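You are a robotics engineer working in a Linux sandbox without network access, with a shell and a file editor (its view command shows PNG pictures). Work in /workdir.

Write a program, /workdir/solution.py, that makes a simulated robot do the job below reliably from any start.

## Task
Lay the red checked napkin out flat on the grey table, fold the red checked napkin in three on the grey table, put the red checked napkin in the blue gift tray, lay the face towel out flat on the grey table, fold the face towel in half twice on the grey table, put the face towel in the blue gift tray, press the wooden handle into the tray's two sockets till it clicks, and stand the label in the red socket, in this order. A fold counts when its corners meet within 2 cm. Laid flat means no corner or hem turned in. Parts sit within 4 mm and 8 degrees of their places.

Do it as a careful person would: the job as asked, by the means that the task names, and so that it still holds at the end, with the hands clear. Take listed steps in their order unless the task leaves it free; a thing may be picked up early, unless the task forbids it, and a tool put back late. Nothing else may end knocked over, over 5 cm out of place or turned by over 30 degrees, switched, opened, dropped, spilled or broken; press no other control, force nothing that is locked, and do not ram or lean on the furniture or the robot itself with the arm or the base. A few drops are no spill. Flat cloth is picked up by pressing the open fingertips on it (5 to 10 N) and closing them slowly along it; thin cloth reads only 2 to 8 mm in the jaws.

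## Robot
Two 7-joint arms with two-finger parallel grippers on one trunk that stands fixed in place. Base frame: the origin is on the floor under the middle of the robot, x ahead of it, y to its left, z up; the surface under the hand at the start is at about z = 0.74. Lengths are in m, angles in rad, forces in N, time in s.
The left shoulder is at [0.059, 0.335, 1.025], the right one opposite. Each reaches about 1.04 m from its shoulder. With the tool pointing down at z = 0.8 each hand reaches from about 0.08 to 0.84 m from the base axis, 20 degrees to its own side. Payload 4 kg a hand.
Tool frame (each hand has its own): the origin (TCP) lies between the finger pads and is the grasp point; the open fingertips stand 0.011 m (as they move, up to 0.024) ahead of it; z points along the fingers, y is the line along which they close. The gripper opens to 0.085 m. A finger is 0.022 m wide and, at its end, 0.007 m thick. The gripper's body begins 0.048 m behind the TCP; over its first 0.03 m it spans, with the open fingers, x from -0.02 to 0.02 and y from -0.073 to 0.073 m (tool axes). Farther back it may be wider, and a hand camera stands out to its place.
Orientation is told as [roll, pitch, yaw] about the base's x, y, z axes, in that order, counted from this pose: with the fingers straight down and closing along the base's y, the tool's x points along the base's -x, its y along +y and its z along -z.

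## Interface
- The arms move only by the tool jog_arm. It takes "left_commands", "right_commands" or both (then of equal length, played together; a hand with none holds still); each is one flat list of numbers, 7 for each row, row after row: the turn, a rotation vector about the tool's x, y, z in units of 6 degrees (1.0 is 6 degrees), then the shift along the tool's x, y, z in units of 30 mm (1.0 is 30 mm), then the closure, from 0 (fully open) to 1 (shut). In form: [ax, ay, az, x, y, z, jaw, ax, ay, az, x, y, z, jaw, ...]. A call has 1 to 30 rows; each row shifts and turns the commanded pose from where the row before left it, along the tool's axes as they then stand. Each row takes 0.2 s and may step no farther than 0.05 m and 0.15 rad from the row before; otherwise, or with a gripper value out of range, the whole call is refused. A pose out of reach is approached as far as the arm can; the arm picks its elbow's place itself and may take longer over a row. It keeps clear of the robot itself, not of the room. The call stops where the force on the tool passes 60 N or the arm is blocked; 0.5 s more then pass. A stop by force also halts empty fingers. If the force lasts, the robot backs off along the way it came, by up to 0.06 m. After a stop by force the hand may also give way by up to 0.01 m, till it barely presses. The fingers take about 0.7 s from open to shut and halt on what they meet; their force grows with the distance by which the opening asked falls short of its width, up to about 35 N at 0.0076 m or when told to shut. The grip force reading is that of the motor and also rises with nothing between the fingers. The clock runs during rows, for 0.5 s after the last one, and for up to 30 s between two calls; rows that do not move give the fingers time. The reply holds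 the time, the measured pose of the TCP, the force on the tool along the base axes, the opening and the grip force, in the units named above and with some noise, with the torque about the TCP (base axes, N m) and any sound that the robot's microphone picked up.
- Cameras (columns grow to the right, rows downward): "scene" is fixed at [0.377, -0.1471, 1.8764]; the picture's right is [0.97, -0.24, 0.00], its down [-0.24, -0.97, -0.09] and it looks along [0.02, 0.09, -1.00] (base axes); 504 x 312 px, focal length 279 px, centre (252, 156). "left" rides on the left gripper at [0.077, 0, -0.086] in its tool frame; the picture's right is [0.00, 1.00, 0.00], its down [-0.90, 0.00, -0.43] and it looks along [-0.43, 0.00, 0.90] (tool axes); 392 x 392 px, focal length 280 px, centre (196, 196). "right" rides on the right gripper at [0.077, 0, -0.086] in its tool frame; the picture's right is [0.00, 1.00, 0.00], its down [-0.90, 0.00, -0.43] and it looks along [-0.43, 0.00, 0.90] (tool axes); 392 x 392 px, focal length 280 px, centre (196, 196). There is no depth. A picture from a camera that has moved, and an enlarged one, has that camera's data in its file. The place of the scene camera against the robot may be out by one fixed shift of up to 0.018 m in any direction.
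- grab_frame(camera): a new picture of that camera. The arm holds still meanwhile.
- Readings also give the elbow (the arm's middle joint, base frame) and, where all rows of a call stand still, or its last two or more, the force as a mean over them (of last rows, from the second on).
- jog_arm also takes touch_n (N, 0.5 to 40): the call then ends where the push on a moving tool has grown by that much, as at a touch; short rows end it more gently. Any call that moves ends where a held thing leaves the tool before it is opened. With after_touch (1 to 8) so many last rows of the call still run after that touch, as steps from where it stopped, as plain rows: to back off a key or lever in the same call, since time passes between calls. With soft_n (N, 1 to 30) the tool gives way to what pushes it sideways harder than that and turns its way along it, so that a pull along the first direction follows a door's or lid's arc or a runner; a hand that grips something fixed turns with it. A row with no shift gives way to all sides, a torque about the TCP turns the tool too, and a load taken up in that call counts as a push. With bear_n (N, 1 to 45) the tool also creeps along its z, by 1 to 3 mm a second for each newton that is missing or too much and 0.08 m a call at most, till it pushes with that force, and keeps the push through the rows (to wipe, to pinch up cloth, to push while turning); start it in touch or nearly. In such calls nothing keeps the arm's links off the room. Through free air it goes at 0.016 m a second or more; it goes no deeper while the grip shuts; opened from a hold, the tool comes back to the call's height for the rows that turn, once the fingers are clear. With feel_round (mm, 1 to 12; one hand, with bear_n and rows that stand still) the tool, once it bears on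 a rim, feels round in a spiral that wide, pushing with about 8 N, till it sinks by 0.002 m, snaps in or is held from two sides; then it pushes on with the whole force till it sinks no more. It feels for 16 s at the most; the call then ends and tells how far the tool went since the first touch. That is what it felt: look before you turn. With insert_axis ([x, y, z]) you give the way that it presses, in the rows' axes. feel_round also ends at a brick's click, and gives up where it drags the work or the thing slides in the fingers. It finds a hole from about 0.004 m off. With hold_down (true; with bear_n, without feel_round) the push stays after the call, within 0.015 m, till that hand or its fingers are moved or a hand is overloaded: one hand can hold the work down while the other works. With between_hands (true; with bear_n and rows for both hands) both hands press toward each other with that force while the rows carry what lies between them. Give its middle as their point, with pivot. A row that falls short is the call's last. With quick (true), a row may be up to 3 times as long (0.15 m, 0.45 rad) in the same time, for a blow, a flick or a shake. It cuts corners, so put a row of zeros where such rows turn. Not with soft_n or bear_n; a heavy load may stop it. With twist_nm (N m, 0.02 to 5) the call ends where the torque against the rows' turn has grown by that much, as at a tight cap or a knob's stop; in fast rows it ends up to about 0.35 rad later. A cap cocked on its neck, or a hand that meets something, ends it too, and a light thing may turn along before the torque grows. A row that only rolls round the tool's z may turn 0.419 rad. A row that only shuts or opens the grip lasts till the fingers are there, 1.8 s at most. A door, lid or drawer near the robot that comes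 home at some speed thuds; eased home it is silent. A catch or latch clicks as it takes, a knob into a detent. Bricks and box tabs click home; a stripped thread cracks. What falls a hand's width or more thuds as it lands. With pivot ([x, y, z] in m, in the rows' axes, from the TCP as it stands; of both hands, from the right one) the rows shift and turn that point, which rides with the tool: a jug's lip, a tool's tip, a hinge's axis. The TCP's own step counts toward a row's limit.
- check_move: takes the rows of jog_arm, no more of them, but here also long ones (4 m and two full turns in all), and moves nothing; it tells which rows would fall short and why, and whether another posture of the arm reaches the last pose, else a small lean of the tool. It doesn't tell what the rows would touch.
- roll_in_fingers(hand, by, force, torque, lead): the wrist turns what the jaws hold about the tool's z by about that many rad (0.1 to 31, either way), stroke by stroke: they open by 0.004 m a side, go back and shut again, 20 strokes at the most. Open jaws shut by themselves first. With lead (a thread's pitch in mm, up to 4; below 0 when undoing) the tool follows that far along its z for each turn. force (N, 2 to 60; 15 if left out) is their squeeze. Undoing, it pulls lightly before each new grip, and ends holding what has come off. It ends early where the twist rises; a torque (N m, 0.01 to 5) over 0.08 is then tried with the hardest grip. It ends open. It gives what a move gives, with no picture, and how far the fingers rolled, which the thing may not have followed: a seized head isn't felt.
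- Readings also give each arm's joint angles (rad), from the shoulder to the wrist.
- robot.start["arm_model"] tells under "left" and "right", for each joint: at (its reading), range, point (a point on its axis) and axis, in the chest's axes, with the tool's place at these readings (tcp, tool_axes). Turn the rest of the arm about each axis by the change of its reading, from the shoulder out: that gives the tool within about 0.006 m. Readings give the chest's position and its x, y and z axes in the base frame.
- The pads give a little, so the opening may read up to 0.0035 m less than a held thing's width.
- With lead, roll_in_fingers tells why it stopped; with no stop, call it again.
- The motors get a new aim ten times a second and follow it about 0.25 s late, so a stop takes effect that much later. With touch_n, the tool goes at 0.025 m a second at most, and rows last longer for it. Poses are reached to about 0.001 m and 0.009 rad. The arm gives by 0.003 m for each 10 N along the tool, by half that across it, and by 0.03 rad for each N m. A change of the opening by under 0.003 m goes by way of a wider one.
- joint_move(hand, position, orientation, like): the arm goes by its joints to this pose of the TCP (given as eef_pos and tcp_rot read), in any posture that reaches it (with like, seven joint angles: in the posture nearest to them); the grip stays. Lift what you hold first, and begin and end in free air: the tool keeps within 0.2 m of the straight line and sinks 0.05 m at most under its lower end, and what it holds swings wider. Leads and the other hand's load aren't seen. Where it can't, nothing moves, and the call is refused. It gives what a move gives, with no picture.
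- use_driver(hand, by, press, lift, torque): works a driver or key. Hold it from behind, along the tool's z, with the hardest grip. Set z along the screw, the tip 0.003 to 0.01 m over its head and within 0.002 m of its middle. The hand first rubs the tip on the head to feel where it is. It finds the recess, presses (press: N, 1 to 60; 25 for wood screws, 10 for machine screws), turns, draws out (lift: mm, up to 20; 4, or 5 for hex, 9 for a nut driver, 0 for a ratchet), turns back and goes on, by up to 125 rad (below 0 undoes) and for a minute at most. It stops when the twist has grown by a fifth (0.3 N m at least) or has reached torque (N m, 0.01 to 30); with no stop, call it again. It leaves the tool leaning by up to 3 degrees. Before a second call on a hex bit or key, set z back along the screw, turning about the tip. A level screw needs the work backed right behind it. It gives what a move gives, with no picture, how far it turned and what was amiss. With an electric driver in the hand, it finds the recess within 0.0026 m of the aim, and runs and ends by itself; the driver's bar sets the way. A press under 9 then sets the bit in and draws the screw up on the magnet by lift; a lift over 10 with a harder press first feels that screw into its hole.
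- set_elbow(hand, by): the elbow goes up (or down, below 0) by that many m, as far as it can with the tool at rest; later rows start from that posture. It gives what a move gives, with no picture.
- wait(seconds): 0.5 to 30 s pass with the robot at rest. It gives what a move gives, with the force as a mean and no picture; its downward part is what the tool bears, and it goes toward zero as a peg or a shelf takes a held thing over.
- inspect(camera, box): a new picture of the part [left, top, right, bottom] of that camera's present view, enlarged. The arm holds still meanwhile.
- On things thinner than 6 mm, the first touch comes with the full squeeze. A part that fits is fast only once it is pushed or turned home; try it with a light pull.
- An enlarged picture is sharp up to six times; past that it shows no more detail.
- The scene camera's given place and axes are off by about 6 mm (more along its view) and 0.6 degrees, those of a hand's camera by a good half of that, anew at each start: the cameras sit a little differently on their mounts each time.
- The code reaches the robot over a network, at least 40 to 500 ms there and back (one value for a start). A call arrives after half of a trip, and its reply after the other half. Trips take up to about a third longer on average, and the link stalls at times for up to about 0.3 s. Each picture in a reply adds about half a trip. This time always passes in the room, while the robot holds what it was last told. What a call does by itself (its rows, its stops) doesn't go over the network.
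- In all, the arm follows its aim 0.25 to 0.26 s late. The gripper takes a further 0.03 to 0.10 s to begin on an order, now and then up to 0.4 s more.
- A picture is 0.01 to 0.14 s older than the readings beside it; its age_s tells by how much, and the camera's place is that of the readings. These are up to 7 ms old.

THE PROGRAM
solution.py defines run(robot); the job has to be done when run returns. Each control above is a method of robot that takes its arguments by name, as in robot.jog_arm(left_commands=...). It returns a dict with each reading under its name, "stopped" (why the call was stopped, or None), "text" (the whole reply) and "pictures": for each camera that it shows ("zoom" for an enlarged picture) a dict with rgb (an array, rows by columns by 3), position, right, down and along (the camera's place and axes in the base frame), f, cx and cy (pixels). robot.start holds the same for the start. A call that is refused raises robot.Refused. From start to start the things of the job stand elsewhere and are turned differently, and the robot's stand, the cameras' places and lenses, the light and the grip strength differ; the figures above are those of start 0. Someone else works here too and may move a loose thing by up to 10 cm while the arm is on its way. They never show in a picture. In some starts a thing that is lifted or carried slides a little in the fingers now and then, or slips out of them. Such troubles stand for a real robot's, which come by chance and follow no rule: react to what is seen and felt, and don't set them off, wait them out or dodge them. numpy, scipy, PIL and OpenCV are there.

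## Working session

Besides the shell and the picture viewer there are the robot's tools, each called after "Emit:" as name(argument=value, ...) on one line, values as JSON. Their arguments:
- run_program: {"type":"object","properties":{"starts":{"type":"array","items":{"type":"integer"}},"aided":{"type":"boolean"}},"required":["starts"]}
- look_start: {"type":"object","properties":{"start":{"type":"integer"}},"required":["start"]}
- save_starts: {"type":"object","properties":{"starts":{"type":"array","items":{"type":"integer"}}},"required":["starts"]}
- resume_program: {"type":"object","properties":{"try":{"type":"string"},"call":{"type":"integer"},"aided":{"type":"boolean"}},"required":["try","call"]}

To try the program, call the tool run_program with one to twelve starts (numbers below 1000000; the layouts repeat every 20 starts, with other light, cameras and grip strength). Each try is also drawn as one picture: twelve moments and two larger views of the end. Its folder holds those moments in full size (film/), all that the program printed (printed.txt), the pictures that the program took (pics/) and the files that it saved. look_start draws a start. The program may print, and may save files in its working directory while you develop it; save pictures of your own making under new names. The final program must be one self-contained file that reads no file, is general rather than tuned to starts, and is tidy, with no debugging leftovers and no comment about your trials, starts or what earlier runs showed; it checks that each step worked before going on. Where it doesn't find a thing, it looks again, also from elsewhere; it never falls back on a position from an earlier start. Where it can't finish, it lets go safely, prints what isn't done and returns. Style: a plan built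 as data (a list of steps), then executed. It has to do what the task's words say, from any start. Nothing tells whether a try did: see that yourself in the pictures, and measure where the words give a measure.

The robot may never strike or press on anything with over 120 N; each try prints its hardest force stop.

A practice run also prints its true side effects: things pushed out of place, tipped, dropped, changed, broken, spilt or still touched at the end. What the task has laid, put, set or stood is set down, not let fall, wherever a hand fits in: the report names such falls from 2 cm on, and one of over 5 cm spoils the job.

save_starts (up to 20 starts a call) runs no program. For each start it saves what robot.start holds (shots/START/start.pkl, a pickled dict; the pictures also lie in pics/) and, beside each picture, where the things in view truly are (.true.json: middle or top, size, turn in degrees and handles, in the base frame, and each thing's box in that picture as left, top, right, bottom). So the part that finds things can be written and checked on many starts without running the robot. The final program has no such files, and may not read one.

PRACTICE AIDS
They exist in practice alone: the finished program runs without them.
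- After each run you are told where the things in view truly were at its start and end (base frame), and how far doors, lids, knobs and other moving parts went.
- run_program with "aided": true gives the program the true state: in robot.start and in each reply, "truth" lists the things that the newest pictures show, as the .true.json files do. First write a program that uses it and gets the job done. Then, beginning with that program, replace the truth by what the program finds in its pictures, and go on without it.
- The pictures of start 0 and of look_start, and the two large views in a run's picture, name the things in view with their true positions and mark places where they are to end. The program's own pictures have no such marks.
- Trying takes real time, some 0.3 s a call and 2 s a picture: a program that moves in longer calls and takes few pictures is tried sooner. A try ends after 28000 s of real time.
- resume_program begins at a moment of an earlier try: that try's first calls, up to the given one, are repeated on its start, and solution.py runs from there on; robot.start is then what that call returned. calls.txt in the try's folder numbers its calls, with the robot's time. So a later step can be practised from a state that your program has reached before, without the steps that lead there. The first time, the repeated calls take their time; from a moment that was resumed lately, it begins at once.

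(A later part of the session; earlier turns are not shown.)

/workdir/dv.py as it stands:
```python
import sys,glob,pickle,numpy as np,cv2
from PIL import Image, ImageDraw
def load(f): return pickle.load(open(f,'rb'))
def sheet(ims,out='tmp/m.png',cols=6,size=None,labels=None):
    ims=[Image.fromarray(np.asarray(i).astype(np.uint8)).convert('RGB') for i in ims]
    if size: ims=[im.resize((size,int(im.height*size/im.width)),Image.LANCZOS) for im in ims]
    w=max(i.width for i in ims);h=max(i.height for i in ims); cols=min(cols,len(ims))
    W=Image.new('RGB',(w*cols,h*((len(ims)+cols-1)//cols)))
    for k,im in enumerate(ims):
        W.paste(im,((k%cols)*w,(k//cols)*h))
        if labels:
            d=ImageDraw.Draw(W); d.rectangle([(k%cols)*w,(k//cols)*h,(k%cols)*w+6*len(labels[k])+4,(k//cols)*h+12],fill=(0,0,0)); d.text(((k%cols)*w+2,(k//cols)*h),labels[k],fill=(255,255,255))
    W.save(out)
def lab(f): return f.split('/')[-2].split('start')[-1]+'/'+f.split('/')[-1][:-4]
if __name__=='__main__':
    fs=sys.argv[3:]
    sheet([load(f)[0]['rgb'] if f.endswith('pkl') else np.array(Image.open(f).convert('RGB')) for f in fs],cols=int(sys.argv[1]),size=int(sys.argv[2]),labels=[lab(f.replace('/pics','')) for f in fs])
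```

```bash
cd /workdir && cat src/52_spread.py; cat old/body_025.py
```

```text
Lay = namedtuple("Lay", "trail tip trust turned")     # where a laid cloth trails, the tip it was held by, if that is a corner
Choice = namedtuple("Choice", "worth bites whole_hem trust")
SHORTEST_HEM = 0.112                          # that both hands can pinch side by side


class Spreading(ClothWork):
    """Turns a heap into a flat square, by taking it up at the best corners and hems that show and drawing it out."""

    def __init__(self, worker, cloth):
        super().__init__(worker, cloth)
        self.chance = np.random.default_rng(0)

    def settle(self, hands):
        self.arms.hold({h: 0 for h in hands}, 4)

    def lay_by_tip(self, hand, yaw, trust):
        """Lets the cloth hang from this hand and draws it along the table."""
        arms, x, y = self.arms, 0.45, self.lane - 0.16
        here = arms.aim[hand]
        length = self.cloth.side * 1.41 - 0.045
        start = fingertips_at((x, y), TABLE_Z + length + 0.02, yaw)
        arms.move({hand: [shifted(here, dz=np.clip(start[2] - here[2], 0, 0.2)),
                          np.r_[here[:2] * 0.7 + start[:2] * 0.3, start[2] + 0.03, here[3] * 0.7 + yaw * 0.3, 0, 0],
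                          shifted(start, dz=0.03)]}, speed=0.2)
        state(arms, 'hang', [hand])
        if self.holding(hand):
            self.settle([hand])
            arms.move({hand: [start] + [fingertips_at((x, y + length * np.sin(t)), TABLE_Z + 0.012 + (length + 0.008) * (1 - t / QUARTER), yaw)
                                        for t in np.linspace(0, QUARTER, 6)[1:]]}, speed=0.14)
        self.at = np.array([x, self.lane + 0.02])
        trust *= self.holding(hand)
        self.let_go([hand])
        return Lay(-LEFT, np.array([x, y + length + 0.02]), trust, False)

    def carry(self, stations, **options):
        poses = [side_by_side(np.array(s[0]), *s[1:]) for s in stations]
        return self.arms.move({h: [p[h] for p in poses] for h in HANDS}, **options)

    def spacing(self):
        return np.linalg.norm(tips_of(self.arms.measured("left")) - tips_of(self.arms.measured("right")))

    def lay_by_hem(self, grip, whole_hem, turn_over):
        """Lifts the cloth by two points of its rim, pulls it taut and draws it out over the table."""
        arms, side = self.arms, self.cloth.side
        left, right = (tips_of(arms.aim[h])[:2] for h in HANDS)
        middle, spacing = (left + right) / 2, np.linalg.norm(left - right)
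        turn = nearest_turn(bearing(left - right) - QUARTER, 0)
        twists = np.array([arms.aim[h][3] - turn - SIDE[h] * QUARTER for h in HANDS])
        way = np.sign(heading(turn + twists[0]) @ grip.bites["left"].inward) * (1 if turn_over else -1)
        centre, top = np.array([0.49, self.lane]), TABLE_Z + side + 0.06
        self.carry([(middle + (centre - middle) * t * t, TABLE_Z + 0.1 + (top - TABLE_Z - 0.1) * min(1, 1.5 * t),
                     turn * (1 - t), spacing, twists * (1 - t)) for t in np.linspace(0, 1, 7)], speed=0.18)
        if not whole_hem and len(self.holders()) == 2:
            self.carry([(centre, top, 0, s) for s in np.linspace(spacing, side * 1.45, 5)[1:]], speed=0.025, touch_n=3)
            log('stretched', spacing, self.spacing())
            spacing = self.spacing() - 0.008
            self.carry([(centre, top, 0, spacing)])
        state(arms, 'hang')
        y = self.lane + max(0.0, spacing - side) / 2
        length = side if spacing < side * 1.05 else side * 0.8
        start, end = (0.34, 0.385 + length) if way > 0 else (0.68, (0.62 if whole_hem else 0.645) - min(length, 0.263))
        if len(self.holders()) == 2:
            self.carry([((start, y), top, 0, spacing)], speed=0.15)
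            self.settle(HANDS)
        if len(self.holders()) == 2:
            path = [(start + (end - start) * np.sin(t), 0.02 + (length - 0.02) * (1 - t / QUARTER)) for t in np.linspace(0, QUARTER, 6)]
            self.carry([((x, y), TABLE_Z + z, 0, spacing) for x, z in path + [(end, self.cloth.thickness + 0.005)]], speed=0.13)
            state(arms, 'down')
        held = self.holders()
        if len(held) == 1 and arms.aim[held[0]][2] > TABLE_Z + 0.06:
            arms.move({other(held[0]): self.worker.parked(other(held[0]))}, {other(held[0]): FULL_OPENING})
            return self.lay_by_tip(held[0], 0.0, 0.6)
        self.at = np.array([0.5, y])
        if len(held) == 2 and not turn_over:
            self.press_open(grip, HANDS)
        self.let_go(HANDS)
        return Lay(-way * AHEAD, None, 0.0, turn_over)

    def hem_trust(self, outline, corner, k, length):
        """From 0 to 1: how likely this stretch of the rim is a hem and not a crease."""
        inward = left_of(corner.ways[k]) * (1, -1)[k]
        return outline.along_checks(corner.at, corner.ways[k], max(length, 0.02), inward) if self.cloth.checked else 0.85

    def corner_trust(self, outline, lay):
        """From 0 to 1 for each tip of the outline: how likely it is a corner of the cloth."""
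        trust = {}
        for c in outline.corners:
            hems = [self.hem_trust(outline, c, k, min(c.lengths[k], 0.045)) for k in (0, 1)]
            trust[c] = max(c.squareness * np.sqrt(hems[0] * hems[1]), 0.1)
            if lay and lay.tip is not None:
                if (outline.ring @ lay.trail).max() - c.at @ lay.trail < 0.01:
                    trust[c] = max(trust[c], 0.35)
                if np.linalg.norm(c.at - lay.tip) < 0.04:
                    trust[c] = max(trust[c], 0.7 * lay.trust)
        return trust

    def hem_choices(self, outline, trust):
        """Ways to take the cloth up by a corner and a second point of its hem."""
        side = self.cloth.side
        for c, k in itertools.product(outline.corners, (0, 1)):
            run, length = c.runs[k], c.lengths[k]
            if not 0.04 < length < side + 0.02:
                continue
            way = unit(run[-1] - c.at) if length > SHORTEST_HEM else c.ways[k]
            inward = left_of(way) * (1, -1)[k]
            partner = max([trust[d] for d in outline.corners if np.linalg.norm(d.at - run[-1]) < 0.02], default=0)
            share = min(length / side, 1)
            worth = np.sqrt(trust[c] * self.hem_trust(outline, c, k, length)) * (0.1 + 0.6 * share + 0.6 * partner * share ** 8)
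            second = c.at + way * (max(length, SHORTEST_HEM) - 0.016)
            for depth in (0.0, 0.01, 0.02, 0.03):
                if outline.covers(second + np.outer(depth + np.array([0.006, 0.02, 0.04]), inward)):
                    bites = [Bite(c.at + way * 0.016, inward), Bite(second + inward * depth, inward)]
                    yield Choice(worth * (1 - 8 * depth), bites, share > 0.96, trust[c])
                    break

    def choices(self, outline, lay):
        """The ways to take the cloth up: by one tip, by a hem, or by two corners."""
        side, trust = self.cloth.side, self.corner_trust(outline, lay)
        tips = {c: Bite(c.at + c.inward * 0.012, c.inward) for c in outline.corners}
        spread = np.clip((outline.area / side ** 2 - 0.3) / 0.3, 0, 1)
        found = [Choice(1e-4, [Bite(outline.middle - way * 0.024, way)], False, 0.0) for way in (AHEAD, LEFT)]
        for c, tip in tips.items():
            worth = 0.07 + 0.07 * trust[c] + 0.04 * (outline.middle - c.at) @ c.inward / side
            again = lay and lay.tip is not None and np.linalg.norm(c.at - lay.tip) < 0.04
            found.append(Choice(worth * (1 - 0.7 * spread) * (0.6 if again else 1), [tip], False, trust[c]))
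        if outline.area < 0.24 * side ** 2 or self.base != TABLE_Z or outline.middle[1] > self.lane + 0.2:
            return found
        found += self.hem_choices(outline, trust)
        for c, d in itertools.combinations(outline.corners, 2):
            span = np.linalg.norm(c.at - d.at) / side
            if 0.35 < span < 1.03:
                found.append(Choice((0.45 + 0.4 * span) * trust[c] * trust[d], [tips[c], tips[d]], False, trust[c]))
        return found

    def best_grip(self, outline, lay, whim):
        """The most promising choice that the hands can reach. Some chance keeps it from repeating a vain one."""
        def rated(choice):
            places = np.array([b.at for b in choice.bites])
            worth = choice.worth * (1 - 0.2 * unit(places[0] - places[-1])[0] ** 2) * np.exp(whim * self.chance.normal())
            if lay and lay.tip is None and (places @ lay.trail).max() < (outline.ring @ lay.trail).min() + 0.04:
                worth *= 0.1 if lay.turned else 0.6
            elif lay and lay.turned and (places @ lay.trail).min() < (outline.ring @ lay.trail).min() + 0.04:
                worth *= 0.4
            return choice._replace(worth=worth)

        best = None
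        for choice in sorted(map(rated, self.choices(outline, lay)), key=lambda c: -c.worth):
            if best and choice.worth < best[1].worth:
                break
            bites = choice.bites
            grip = self.lifting_grip(bites, self.cloth.pinch) if len(bites) == 2 else self.one_hand_grip(bites[0], self.cloth.pinch)
            if grip is not None:
                worth = choice.worth * (1 - 0.8 * max(abs(p[4]) for p in grip.poses.values()) * (len(bites) == 1))
                if not best or worth > best[1].worth:
                    best = grip, choice._replace(worth=worth)
        if not best:
            raise StepFailed("no hand can reach the " + self.cloth.name)
        choice = best[1]; bites = choice.bites
        log('choice', choice.worth, [np.round(b.at, 3).tolist() for b in bites], choice.whole_hem, choice.trust, whim)
        draw(outline, [b.at + b.inward * d for b in bites for d in (0, 0.02)], 'o')
        return best

    def take_up_and_lay(self, outline, lay, whim, turn_over):
        """One round of unfolding."""
        grip, choice = self.best_grip(outline, lay, whim)
        if not self.take(grip):
            self.let_go(grip.poses)
            return None
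        self.base, self.layers = TABLE_Z, 1
        if len(grip.poses) == 2:
            if turn_over: log('#flip')
            return self.lay_by_hem(grip, choice.whole_hem, turn_over)
        (hand, p), = grip.poses.items()
        yaw = 0.0 if self.inner_side(grip, hand) < 0 else np.pi
        if lay and lay.tip is not None and np.linalg.norm(lay.tip - p[:2]) < 0.07:
            yaw = self.chance.uniform(0.6, 2.6)
        return self.lay_by_tip(hand, SIDE[hand] * max(yaw, 0.3 * (hand == "right")), choice.trust)

    def slide(self, edge, tucks):
        """Draws the cloth over the table by fingertips pressed on one hem, which pulls out pleats and sets it square."""
        arms, outward = self.arms, -np.sign(edge.inward[0])
        goal = np.array([0.685 if outward > 0 else 0.335, self.lane])
        insets = [0.02 + max([1.41 * np.linalg.norm(b - a) for a, b in tucks if np.linalg.norm(a - end) < 0.01], default=0) for end in edge.ends]
        grip = self.steady_grip(edge.bites(insets), PRESS, goal - edge.middle)
        draw(self._o, [b.at for b in edge.bites(insets)], 'o'); log('#slide')
        if grip is None or not self.come_over(grip):
            return
        self.press_on(grip.poses, PRESS)
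        ends = {h: goal + SIDE[h] * LEFT * (np.linalg.norm(b.at - edge.middle) + 0.002) for h, b in grip.bites.items()}
        arms.move({h: shifted(arms.aim[h], *(spot_of(Bite(ends[h], -outward * AHEAD), PRESS) - spot_of(b, PRESS)))
                   for h, b in grip.bites.items()}, speed=0.05, bear_n=PRESS.force)
        state(arms, 'slid')
        arms.move({h: shifted(arms.aim[h], dz=0.12) for h in HANDS})
        self.at = self.at + goal - edge.middle

    def turn_out(self, place, rim):
        """One finger holds the cloth down while the other one catches a turned-in flap, lifts it over and presses it out."""
        hinge, inward = np.clip(np.linalg.norm(rim - place) + 0.003, 0.014, 0.036), unit(rim - place)
        travel = 2 * hinge + 0.007
        pinch = Pinch(np.clip(0.083 - travel, 0.004, 0.024), travel + 0.005, 4, 0)
        grip = self.one_hand_grip(Bite(place, inward), pinch)
        draw(self._o, [place, rim], 'o'); log('#rub%.0f' % (np.linalg.norm(rim - place) * 1000), grip is not None)
        if grip is None or not self.come_over(grip):
            return
        self.press_on(grip.poses, pinch)
        (hand, p), = grip.poses.items()
        gone = np.linspace(0, travel, int(travel / 0.0036) + 1)[1:]
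        rise = np.interp(gone, [0.011, 0.5 * hinge + 0.009, hinge + 0.006, 1.5 * hinge + 0.005, travel], [0, 0.4, 0.6, 0.45, -0.04]) * min(hinge, 0.022)
        rolls = -self.inner_side(grip, hand) * np.arcsin(rise / (pinch.gap + gone + 0.007))
        held, offset = place + inward * (pinch.margin + pinch.gap), self.arms.aim[hand] - p
        track = [fingertips_at(held - inward * gap / 2 * np.cos(roll), self.top(), p[3], p[4], roll, gap) + offset
                 for gap, roll in zip(pinch.gap + gone, rolls)]
        self.arms.play({hand: track + track[-1:] * 4}, {hand: np.r_[pinch.gap + gone, [pinch.gap + travel] * 4]}, bear_n=pinch.force)
        state(self.arms, 'rubbed', [hand])
        self.arms.move({hand: shifted(self.arms.aim[hand], dz=0.12)})

    def is_flat(self, outline):
        side = self.cloth.side
        return outline.area > 0.97 * side ** 2 and all(abs(e.length - side) < 0.01 and e.fault < FLAT_WITHIN for e in outline.edges())

    def is_in_lane(self, outline):
        return abs(outline.edge(AHEAD).inward[1]) < 0.2 and abs(outline.middle[1] - self.lane) < 0.035 and 0.46 < outline.middle[0] < 0.56

    def spread(self, rounds=70):
        """Goes on until the cloth lies flat and square in the lane, and tells its outline."""
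        lay, slid, tried, best, vain = None, False, [], 0.0, 0
        for _ in range(rounds):
            outline = self._o = self.look()
            flat, share = self.is_flat(outline), outline.area / self.cloth.side ** 2
            if self.arms.reading['time'] > V['lenient'] and share > 0.96 and slid: flat = True
            if flat and self.is_in_lane(outline):
                draw(outline, [], 'o')
                self.base, self.layers = TABLE_Z, 1
                return outline
            if self.arms.reading['time'] > V['limit']: break
            trail = lay.trail if lay and lay.tip is None else AHEAD * np.sign(0.51 - outline.middle[0]) if flat else None
            tucks, turned = outline.tucks() if share > 0.78 else [], bool(lay and lay.turned)
            fresh = [(a, b) for a, b in tucks if len(tried) < 5 and not any(
                np.linalg.norm(a - c) < 0.025 and abs(np.linalg.norm(b - a) - np.linalg.norm(d - c)) < 0.004 for c, d in tried)]
            if not slid and not turned and trail is not None and share > 0.8 and abs(outline.edge(trail).inward[1]) < 0.5:
                self.slide(outline.edge(trail), tucks)
                slid = True
            elif fresh and (turned or share > 0.87):
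                for tuck in fresh:
                    self.turn_out(*tuck)
                tried += fresh
            else:
                best, vain = max(best, share), 0 if share > best + 0.02 else vain + 1
                small = any(np.linalg.norm(a - b) < 0.028 for a, b in tucks)
                turn_over = bool(tried and tucks) and not turned and (small or vain > 0) and share > 0.92
                lay = self.take_up_and_lay(outline, lay, min(0.05 + 0.04 * vain, 0.25), turn_over)
                slid, tried = False, []
        raise StepFailed("the %s does not come to lie flat" % self.cloth.name)
def seen(F):
    o=F.look(); draw(o,[],'o'); return o
def oblique(F,xy,outward,hand,yaw,tag,r=0.05,z=0.75,d=0.22,h=0.2):
    W=F.worker; t=np.r_[xy,z]
    W.go({hand:camera_at(t+np.r_[unit(outward)*d,h],t,yaw)},{hand:FULL_OPENING})
    W.close_up(hand,t,r); log('#'+tag,_N[0])
def ends(F,o,which=(1,-1)):
    for s in which: oblique(F,o.edge(s*LEFT).middle,s*LEFT,'left' if s>0 else 'right',0.5*s,'end',0.06,d=0.22 if s>0 else 0.17,h=0.2)
def napkin(W,F,tray,k):
    o=F.spread()
    if not F.fold_in_three(o): return log('#nofold')
    o=seen(F); ends(F,o,[1])
    if k%4:
        F.smooth(o,np.linspace(-0.117,0.117,5)); log('#smooth'); o=seen(F); ends(F,o,[1])
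    scoop=[Pinch(0.05,-0.006,8,0.13),Pinch(0.037,-0.006,8,0.17),Pinch(0.028,-0.006,8,0.22)][k%3]
    for s in (1,-1):
        log('#scoop',scoop.gap)
        if not F.carry_to(o,s*LEFT,np.array([0.52,-0.115]),QUARTER,TABLE_Z,scoop,0.0026): log('#nocarry')
        o=seen(F); ends(F,o,[s])
    if not F.carry_to(o,LEFT,tray.middle,tray.angle,TRAY_FLOOR,scoop,0.0026): return log('#nocarry')
    o=seen(F); oblique(F,o.edge(AHEAD).middle,AHEAD,'right',-1.57,'tray',0.06,d=0.1,h=0.25)
    return True
def towel(W,F,tray,k,beyond):
    o=F.spread()
    way=AHEAD
    if not F.fold_in_half(o,o.edge(way),TOWEL.pinch,0.0006,-0.002): return log('#nofold1')
    o=seen(F); log('#b',beyond)
    if not F.fold_in_half(o,o.edge(LEFT),HEM_SCOOP,0.0055,beyond): return log('#nofold2')
    o=seen(F); e=o.edge(-LEFT); c=min(e.ends,key=lambda p:p@way)
    oblique(F,c,-LEFT-0.4*way,'right',-0.3,'stack',0.04)
    if not F.carry_to(o,LEFT,tray.middle,tray.angle,TRAY_FLOOR+0.008,SQUARE_SCOOP,0.008): return log('#nocarry')
    o=seen(F)
    for s in (1,-1): oblique(F,o.edge(s*AHEAD).middle,s*AHEAD,'right',-1.57,'tray',0.08,0.76,d=0.16,h=0.22)
    return True
def tray_blocks(W,t):
    W.blocks.pop('gift tray')
    for s in (1,-1):
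        W.blocks['side',s]=Block(t.at(0,s*0.0955),t.angle,0.358,0.01,0.797); W.blocks['end',s]=Block(t.at(s*0.175),t.angle,0.01,0.2,0.797)
        W.blocks['socket',s]=Block(t.at(0,s*0.11),t.angle,0.02,0.026,0.792)
    W.blocks['red']=Block(t.at(-0.185),t.angle,0.016,0.016,0.792)
@guarded
def run(robot):
    W=Worker(robot); A=W.arms; k=which(robot)
    cached_calibration(W); push_holder(W)
    tray=Block((0.5,-0.415),0,0.36,0.2,0.797); tray_blocks(W,tray)
    V.update(limit=480,lenient=370,rise=1.0,meet=0.0,sweep=0.025,traysweep=0.025,tilt=0.25)
    if True:
        F=Folding(W,NAPKIN); F.at=np.array((0.42,0.22))
        try:
            while not napkin(W,F,tray,k): pass
        except StepFailed as e: return log('#'+str(e))
    V.update(limit=560,lenient=1e9)
    F=Folding(W,TOWEL); F.at=np.array((0.62,0.22))
    for i in range(4):
        if A.reading['time']>500: break
        try: towel(W,F,tray,k,0.003)
        except StepFailed as e: return log('#'+str(e))
```

```bash
cd /workdir && cat src/90_dev.py; sed -n '/def strip_into_tray/,/^    def [a-r]/p' old/src_023/54_fold.py; grep -n "STRIP" old/src_023/54_fold.py; cat build.sh summ.py ed.py
```

```text
# ---- development helpers
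import pickle, time
_T0 = time.time()
def log(*a):
    with open('log.txt', 'a') as f:
        print('%5.0f' % (time.time() - _T0), *[np.round(x, 4).tolist() if isinstance(x, (np.ndarray, float)) else x for x in a], file=f)
def state(A, tag='', hands=HANDS):
    r = A.reading
    for h in hands:
        e = A.measured(h) - A.aim[h]
        log(tag, h, 't', r['time'], 'p', np.round(A.measured(h), 3), 'err', np.round(e * 1000, 1), 'F', r[h + '_ft_force'], 'open', r[h + '_opening'], 'q', np.round(r[h + '_joint angles'], 1), (r['stopped'] or '')[:40], ' '.join(l[:200] for l in r['text'].split('\n') if 'out of reach' in l and l.startswith(h)))
def truth(r, name):
    t = r.get('truth') or []
    if isinstance(t, dict): t = t['things']
    return [x for x in t if x['name'] == name]
def snap(A, cam, name=None, box=None):
    r = A.note(A.robot.grab_frame(camera=cam) if box is None else A.robot.inspect(camera=cam, box=box))
    p = r['pictures'][cam if box is None else 'zoom']
    if name: pickle.dump((p, {k: v for k, v in r.items() if k != 'pictures'}), open(name + '.pkl', 'wb'))
    return p
LAYOUTS={0: [0.485, 0.245, 1.071, 0.433, -0.154, 1.101], 1: [0.44, 0.134, 1.06, 0.422, -0.183, 1.065], 2: [0.439, 0.138, 1.091, 0.48, -0.256, 1.003], 3: [0.517, 0.169, 1.043, 0.438, -0.141, 1.051], 4: [0.485, 0.246, 1.078, 0.5, -0.212, 1.016], 5: [0.437, 0.143, 1.089, 0.508, -0.193, 1.023], 6: [0.439, 0.137, 1.061, 0.417, -0.194, 1.072], 7: [0.407, 0.213, 1.084, 0.509, -0.19, 1.044], 8: [0.486, 0.243, 1.037, 0.498, -0.218, 1.026], 9: [0.51, 0.185, 1.012, 0.409, -0.21, 1.083], 10: [0.43, 0.163, 1.068, 0.429, -0.166, 1.098], 11: [0.498, 0.218, 1.06, 0.481, -0.253, 1.054], 12: [0.499, 0.214, 0.995, 0.478, -0.259, 1.062], 13: [0.411, 0.207, 1.095, 0.478, -0.259, 1.012], 14: [0.482, 0.252, 0.995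, 0.49, -0.236, 1.042], 15: [0.509, 0.19, 1.032, 0.477, -0.261, 1.008], 16: [0.483, 0.25, 1.05, 0.416, -0.195, 1.099], 17: [0.518, 0.164, 1.019, 0.42, -0.187, 1.096], 18: [0.505, 0.201, 1.028, 0.506, -0.198, 1.006], 19: [0.419, 0.189, 1.071, 0.429, -0.167, 1.071]}
def which(robot):
    v=np.array(robot.start['left_eef_pos']+robot.start['right_eef_pos'])
    return min(LAYOUTS,key=lambda i:np.linalg.norm(v-LAYOUTS[i]))
_N = [0]
def keep_view(view, reading):
    _N[0] += 1
    import copy
    v = dict(view.__dict__); v['rgb'] = v['rgb'].astype(np.uint8)
    pickle.dump((v, {k: x for k, x in reading.items() if k != 'pictures'}), open('v%03d.pkl' % _N[0], 'wb'))
def load_view(f):
    v, r = pickle.load(open(f, 'rb')); o = View.__new__(View); o.__dict__.update(v); o.rgb = o.rgb.astype(np.float32); return o, r
def draw(o, extra=(), name=None):
    m = o.map; im = np.clip(m.rgb, 0, 255).astype(np.uint8).copy()
    c = lambda p: tuple(int(round(v)) for v in m.cell(p)[::-1])
    for p in o.ring[::4]: cv2.circle(im, c(p), 0, (0, 0, 0))
    for k in o.corners:
        col = (0, 160, 0) if k.squareness > 0.5 else (255, 0, 255)
        if k.squareness > 0.3:
            for r in k.runs: cv2.line(im, c(k.at), c(r[-1]), (0, 0, 255), 1)
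        cv2.circle(im, c(k.at), 4, col, 1); cv2.putText(im, '%d' % (k.squareness * 100), c(k.at - k.inward * 0.014 + [0.004, -0.008]), 0, 0.4, col, 1)
    for p in extra: cv2.circle(im, c(p), 3, (0, 255, 255), -1)
    if name: cv2.imwrite('%s_%03d.png' % (name, _N[0]), im[..., ::-1])
    return im

def cached_calibration(W):
    import os
    C = pickle.load(open('/workdir/calib.pkl', 'rb')) if os.path.exists('/workdir/calib.pkl') else {}
    for k, (p, e) in C.items():
        if np.allclose(p, W.robot.start['pictures']['scene']['position'], atol=2e-4):
            W.mount = dict(left=e[0], right=e[1]); log('cached', k); return
    for h in HANDS: W.calibrate(h)
def guarded(f):
    def run(robot):
        try: f(robot)
        except Exception:
            import traceback; t = traceback.format_exc(); log(t); print('CRASH', t.strip().split('\n')[-1][:100])
    return run
def variant():
    import fcntl, json
    with open('/workdir/queue.txt', 'r+') as f:
        fcntl.flock(f, fcntl.LOCK_EX); ls = f.read().strip().split('\n'); f.seek(0); f.truncate(); f.write('\n'.join(ls[1:] or ls))
    v = eval('dict(%s)' % ls[0]); log('variant', v); V.update(v); return v
def resumed(robot, k):
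    log('keys', list(robot.start))
    s0 = pickle.load(open('/workdir/shots/%d/start.pkl' % (k % 20), 'rb'))
    for key in s0:
        if key not in robot.start: robot.start[key] = s0[key]
    W = Worker(robot); e = pickle.load(open('/workdir/calib.pkl', 'rb'))[k][1]; W.mount = dict(left=e[0], right=e[1])
    W.blocks = {'t': Block((0.492, -0.415), 0, 0.37, 0.246, 0.797), 'h': Block((0.76, -0.11), QUARTER, 0.313, 0.05, 0.89)}
    return W

def true_corners(F,o=None,tag='true'):
    t=truth(F.arms.reading,F.cloth.name)
    if not t: return
    C=np.array(t[0]['corners']); out=[]
    if o is not None and o.area>0.8*F.cloth.side**2:
        for p in C:
            e=min(o.edges(),key=lambda e:np.linalg.norm(e.ends[0]-p[:2])); d=p[:2]-e.ends[0]
            out.append('(%.0f %.0f z%.0f)'%(d@e.way*1e3,d@e.inward*1e3,p[2]*1e3-740))
    elif o is not None and F.layers>1:
        e=[o.edge(w) for w in (AHEAD,-AHEAD,LEFT,-LEFT)]
        for p in C: out.append('(%s z%.0f)'%(' '.join('%.0f'%((p[:2]-k.middle)@k.inward*1e3) for k in e),p[2]*1e3-740))
    log(tag,*out,C.tolist(),'top',t[0]['top_z'])
def set_blocks(W,r):
    for t in r['truth']['things'] if isinstance(r['truth'],dict) else r['truth']:
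        if t['name'] in ('trimmings holder','tray handle','label','gift tray','woven caddy'):
            W.blocks[t['name']]=Block(t['centre'],np.radians(t['yaw']),t['size'][0],t['size'][1],t['foot_top_z'][1])
def push_holder(W):
    A=W.arms
    H=truth(W.robot.start,'trimmings holder')[0]; c=np.array(H['centre'][:2]); a=np.radians(H['yaw'])+QUARTER
    goal=np.array([0.765,-0.11])
    at=lambda c,a,back,z=0.747: fingertips_at(c-heading(a)*(0.031+back),z,a,-0.5,0,FULL_OPENING)
    W.go({'right':[at(c,a,0.02,0.98),at(c,a,0.02)]})
    goal[1]=c[1]+np.clip(goal[1]-c[1],-0.3*(goal[0]-c[0]),0.3*(goal[0]-c[0]))
    A.move({'right':[at(c,a,0),at(goal,0,0)]},speed=0.06,spin=0.2); state(A,'pushed',['right'])
    A.move({'right':[at(goal,0,0.03),at(goal,0,0.08,0.95)]})
    W.blocks['woven caddy']=Block((0.84,0.39),QUARTER,0.22,0.12,0.85); set_blocks(W,W.robot.start)
    W.blocks['trimmings holder']=Block(goal,QUARTER,0.313,0.05,0.765); W.blocks['tray handle']=Block(goal,QUARTER,0.313,0.014,0.892); W.blocks.pop('label')
def compare(T,name,b):
    ts=truth(T.arms.reading,name)
    if b is None or not ts: return log('cmp',name,b and b.middle,'no truth')
    t=min(ts,key=lambda t:np.linalg.norm(t['centre'][:2]-b.middle)); c=b.at(-0.0075) if name=='gift tray' else b.middle
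    log('cmp',name,b.middle,round(np.degrees(b.angle),1),'err',np.round((c-t['centre'][:2])*1000,1),round(np.degrees(nearest_turn(b.angle-np.radians(t['yaw']),0,QUARTER)),1),round(b.length,3),round(b.width,3))
    def strip_into_tray(self, outline, tray):
        """Lets the strip hang from both hands by its closed edge, turns it to run along the tray and lays it across the floor."""
        arms, edge = self.arms, outline.edge(AHEAD)
        turn = nearest_turn(tray.angle - bearing(edge.way), QUARTER, np.pi)
        grip = self.steady_grip(edge.bites(0.02), STRIP_SCOOP, np.array([0.0, -0.15]), turn + 0.3)
        if not self.take_or_leave(grip, 0.0034):
            return False
        tips = {h: tips_of(arms.aim[h])[:2] for h in HANDS}
        middle, half = (tips["left"] + tips["right"]) / 2, (tips["left"] - tips["right"]) / 2
        drop, outward = self.cloth.side / 3 - grip.pinch.gap - grip.pinch.margin + 0.003, -heading(bearing(edge.inward) + turn)
        touch, high = tray.at(-0.015) - outward * 0.047, tray.top + drop + 0.05
        stations = [(middle + edge.inward * 0.03, 0, TABLE_Z + drop + 0.01), (middle + edge.inward * 0.03, 0, high)]
        stations += [(middle + (touch - middle) * t ** 2, t, high) for t in np.linspace(0, 1, 7)[1:]]
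        stations += [(touch, 1, TRAY_FLOOR + drop + 0.025), (touch + outward * (drop + 0.012), 1, TRAY_FLOOR + 0.022),
                     (touch + outward * (drop + 0.02), 1, TRAY_FLOOR + 0.011)]
        paths = {}
        for hand in HANDS:
            paths[hand] = []
            for centre, t, z in stations:
                xy = centre + SIDE[hand] * (np.linalg.norm(half) - 0.001) * heading(bearing(half) + turn * t)
                paths[hand].append(self.worker.reaching(hand, xy, z, arms.aim[hand][3] + turn * t, arms.aim[hand][4] * (1 - t)))
        arms.move({h: p[:-2] for h, p in paths.items()}, speed=0.12, spin=0.45)
        state(arms, 'hang')
        self.settle(HANDS)
        arms.move({h: p[-2:] for h, p in paths.items()}, speed=0.06)
        state(arms, 'down')
        self.release(HANDS, outward, V['traysweep'])
        arms.move({"left": [shifted(arms.aim["left"], 0, 0.2, 0.06)], "right": [shifted(arms.aim["right"], dz=0.1)]})
        self.at, self.base = tray.middle, TRAY_FLOOR
        return True

    def square_into_tray(self, outline, tray):
        """Lets the folded cloth hang by its last crease and lays it along the tray."""
        arms, hand, edge = self.arms, "right", outline.edge(LEFT)
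        grip = self.one_hand_grip(Bite(edge.middle, edge.inward), SQUARE_SCOOP._replace(tilt=V['tilt']), [hand])
        if not self.take_or_leave(grip, 0.008):
            return False
        here = arms.aim[hand]
        drop = self.cloth.side / 2 - grip.pinch.gap - grip.pinch.margin
        way = -np.sign(heading(here[3] + QUARTER) @ edge.inward)
        yaw, floor = tray.angle - QUARTER, TRAY_FLOOR + 0.008
        start, touch = tips_of(here)[:2], -way * (self.cloth.side / 4 + 0.005)
        path = [fingertips_at(start + edge.inward * drop * (1 - np.cos(t)) * 0.7, TABLE_Z + 0.02 + drop * np.sin(t), here[3]) for t in (0.5, 1, 1.57)]
        path += [shifted(path[-1], dz=0.075), fingertips_at(tray.at(touch), TABLE_Z + drop + 0.095, yaw),
                 fingertips_at(tray.at(touch), floor + drop + 0.03, yaw)]
        arms.move({hand: path}, speed=0.12, spin=0.6)
        self.settle([hand])
        level = floor + 4 * self.cloth.thickness
        arms.move({hand: [fingertips_at(tray.at(touch + way * (drop + 0.015) * np.sin(t)), level + (floor + drop + 0.03 - level) * (1 - t / QUARTER), yaw)
                          for t in np.linspace(0, QUARTER, 6)[1:]]}, speed=0.07)
        state(arms, 'down', [hand])
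        self.work_fingers(grip, [hand], grip.pinch.gap)
        arms.move({hand: shifted(arms.aim[hand], dz=0.15)})
        self.at, self.base = tray.middle, floor
        return True
5:STRIP_SCOOP = Pinch(0.05, -0.004, 8, 0.08)
98:        grip = self.steady_grip(edge.bites(0.02), STRIP_SCOOP, np.array([0.0, -0.15]), turn + 0.3)
#!/bin/bash
# usage: build.sh body.py  -> solution.py and sol.py
cat src/[1-8]*.py src/90_dev.py > sol.py
[ -n "$1" ] && cat sol.py $1 > solution.py
python3 -m py_compile sol.py solution.py
import sys,re,glob
for d in sorted(glob.glob(f'runs/{sys.argv[1]}_start*'),key=lambda d:int(d.split('start')[1])):
    if sys.argv[2:] and d.split('start')[1] not in sys.argv[2:]: continue
    out=[]
    for l in open(d+'/log.txt'):
        m=re.match(r'\s*\d+ (lifted|hang|down|probed) (l|r).*open ([0-9.]*)',l)
        if m:
            if m[1] in('lifted','probed') or float(m[3])<0.0007: out.append(m[1][0].replace('l','')+m[2]+'%.0f'%(float(m[3])*1e4))
        elif 'STOP' in l: out.append('SLIP' if 'held thing' in l else 'REACH' if 'out of reach' in l else 'STOP')
        elif ' area ' in l: out.append('A%.0f |'%(float(l.split()[2])*1e4))
        elif ' slid l' in l: out.append('slide')
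        elif l[6:].startswith('fold'): out.append('FOLD')
        elif l[6:].startswith('probe '): out.append(l[12:].strip().replace(' ',''))
        elif l[6:].startswith('#'): out.append(l[6:].strip())
    print(d.split('start')[1],' '.join(out))
def sub(f, a, b, n=1):
    s=open(f).read(); assert a in s, (f,a[:60]); open(f,'w').write(s.replace(a,b,n))
def between(f, a, b, new):
    s=open(f).read(); i=s.index(a); j=s.index(b,i) if b else len(s); open(f,'w').write(s[:i]+new+s[j:])
```

View /workdir/runs/027_start9/film.png

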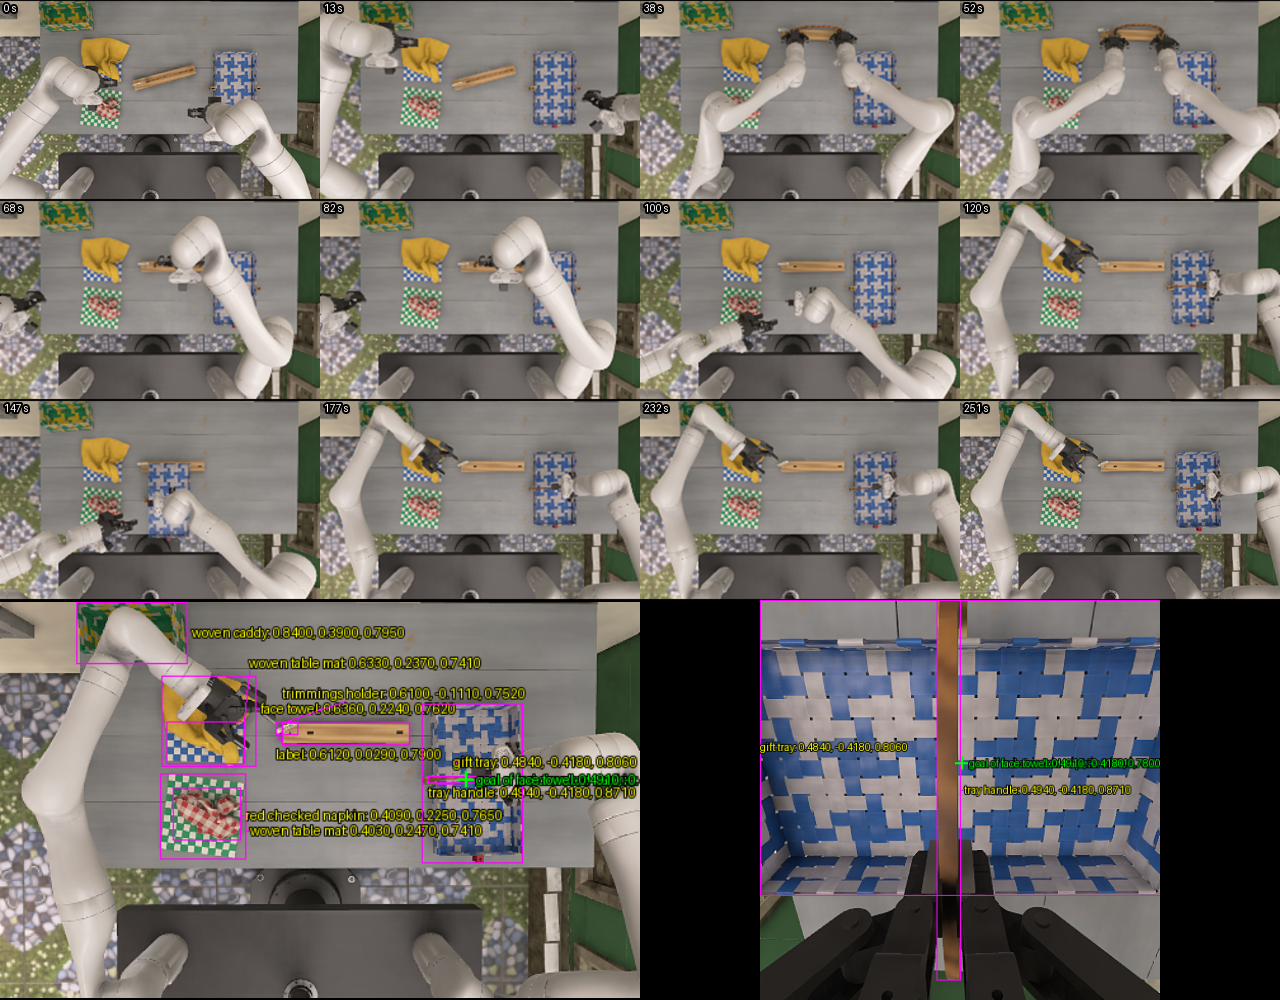

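```bash
cd /workdir && sed -n 145,200p runs/027_start9/calls.txt | cut -c1-200; cat runs/027_start9/printed.txt | tail
```

```text
the wooden handle does not go home
```

```bash
cd /workdir && cat runs/027_start9/calls.txt | cut -c1-220 | sed -n 55,140p
```

```text
55 96.6 s jog_arm
56 100.2 s jog_arm
57 100.3 s inspect
58 100.5 s inspect
59 103.3 s jog_arm
60 103.5 s inspect
61 103.7 s inspect
62 108.8 s jog_arm
63 109.7 s jog_arm
64 110.5 s jog_arm
65 111.9 s jog_arm
66 120.3 s jog_arm
67 137.7 s jog_arm
68 139.9 s jog_arm
69 144.2 s jog_arm
70 147.1 s jog_arm
71 147.2 s inspect
72 147.5 s inspect
73 150.4 s jog_arm
74 150.6 s inspect
75 150.8 s inspect
76 155.8 s jog_arm
77 156.6 s jog_arm
78 157.4 s jog_arm
79 159.7 s jog_arm
80 176.9 s jog_arm
81 193.8 s jog_arm
82 196.0 s jog_arm
83 200.1 s jog_arm
84 203.0 s jog_arm
85 203.1 s inspect
86 203.3 s inspect
87 206.5 s jog_arm
88 206.6 s inspect
89 206.8 s inspect
90 211.6 s jog_arm
91 212.4 s jog_arm
92 213.2 s jog_arm
93 214.8 s jog_arm
94 232.1 s jog_arm
95 248.9 s jog_arm
96 251.0 s jog_arm
97 251.1 s grab_frame
98 251.3 s grab_frame
```

```bash
cd /workdir && cat lv.py && python3 lv.py 027 4 330 9:24,25,26,27,28,29,30,31,32,33,34,35
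```

```text
import sys,pickle,numpy as np
from dv import sheet
run,cols,size=sys.argv[1],int(sys.argv[2]),int(sys.argv[3]); ims=[];labs=[]
for a in sys.argv[4:]:
    k,ns=a.split(':')
    for n in ns.split(','):
        ims.append(pickle.load(open(f'runs/{run}_start{k}/v{int(n):03d}.pkl','rb'))[0]['rgb']); labs.append(f'{k}/{n}')
sheet(ims,cols=cols,size=size,labels=labs)
```

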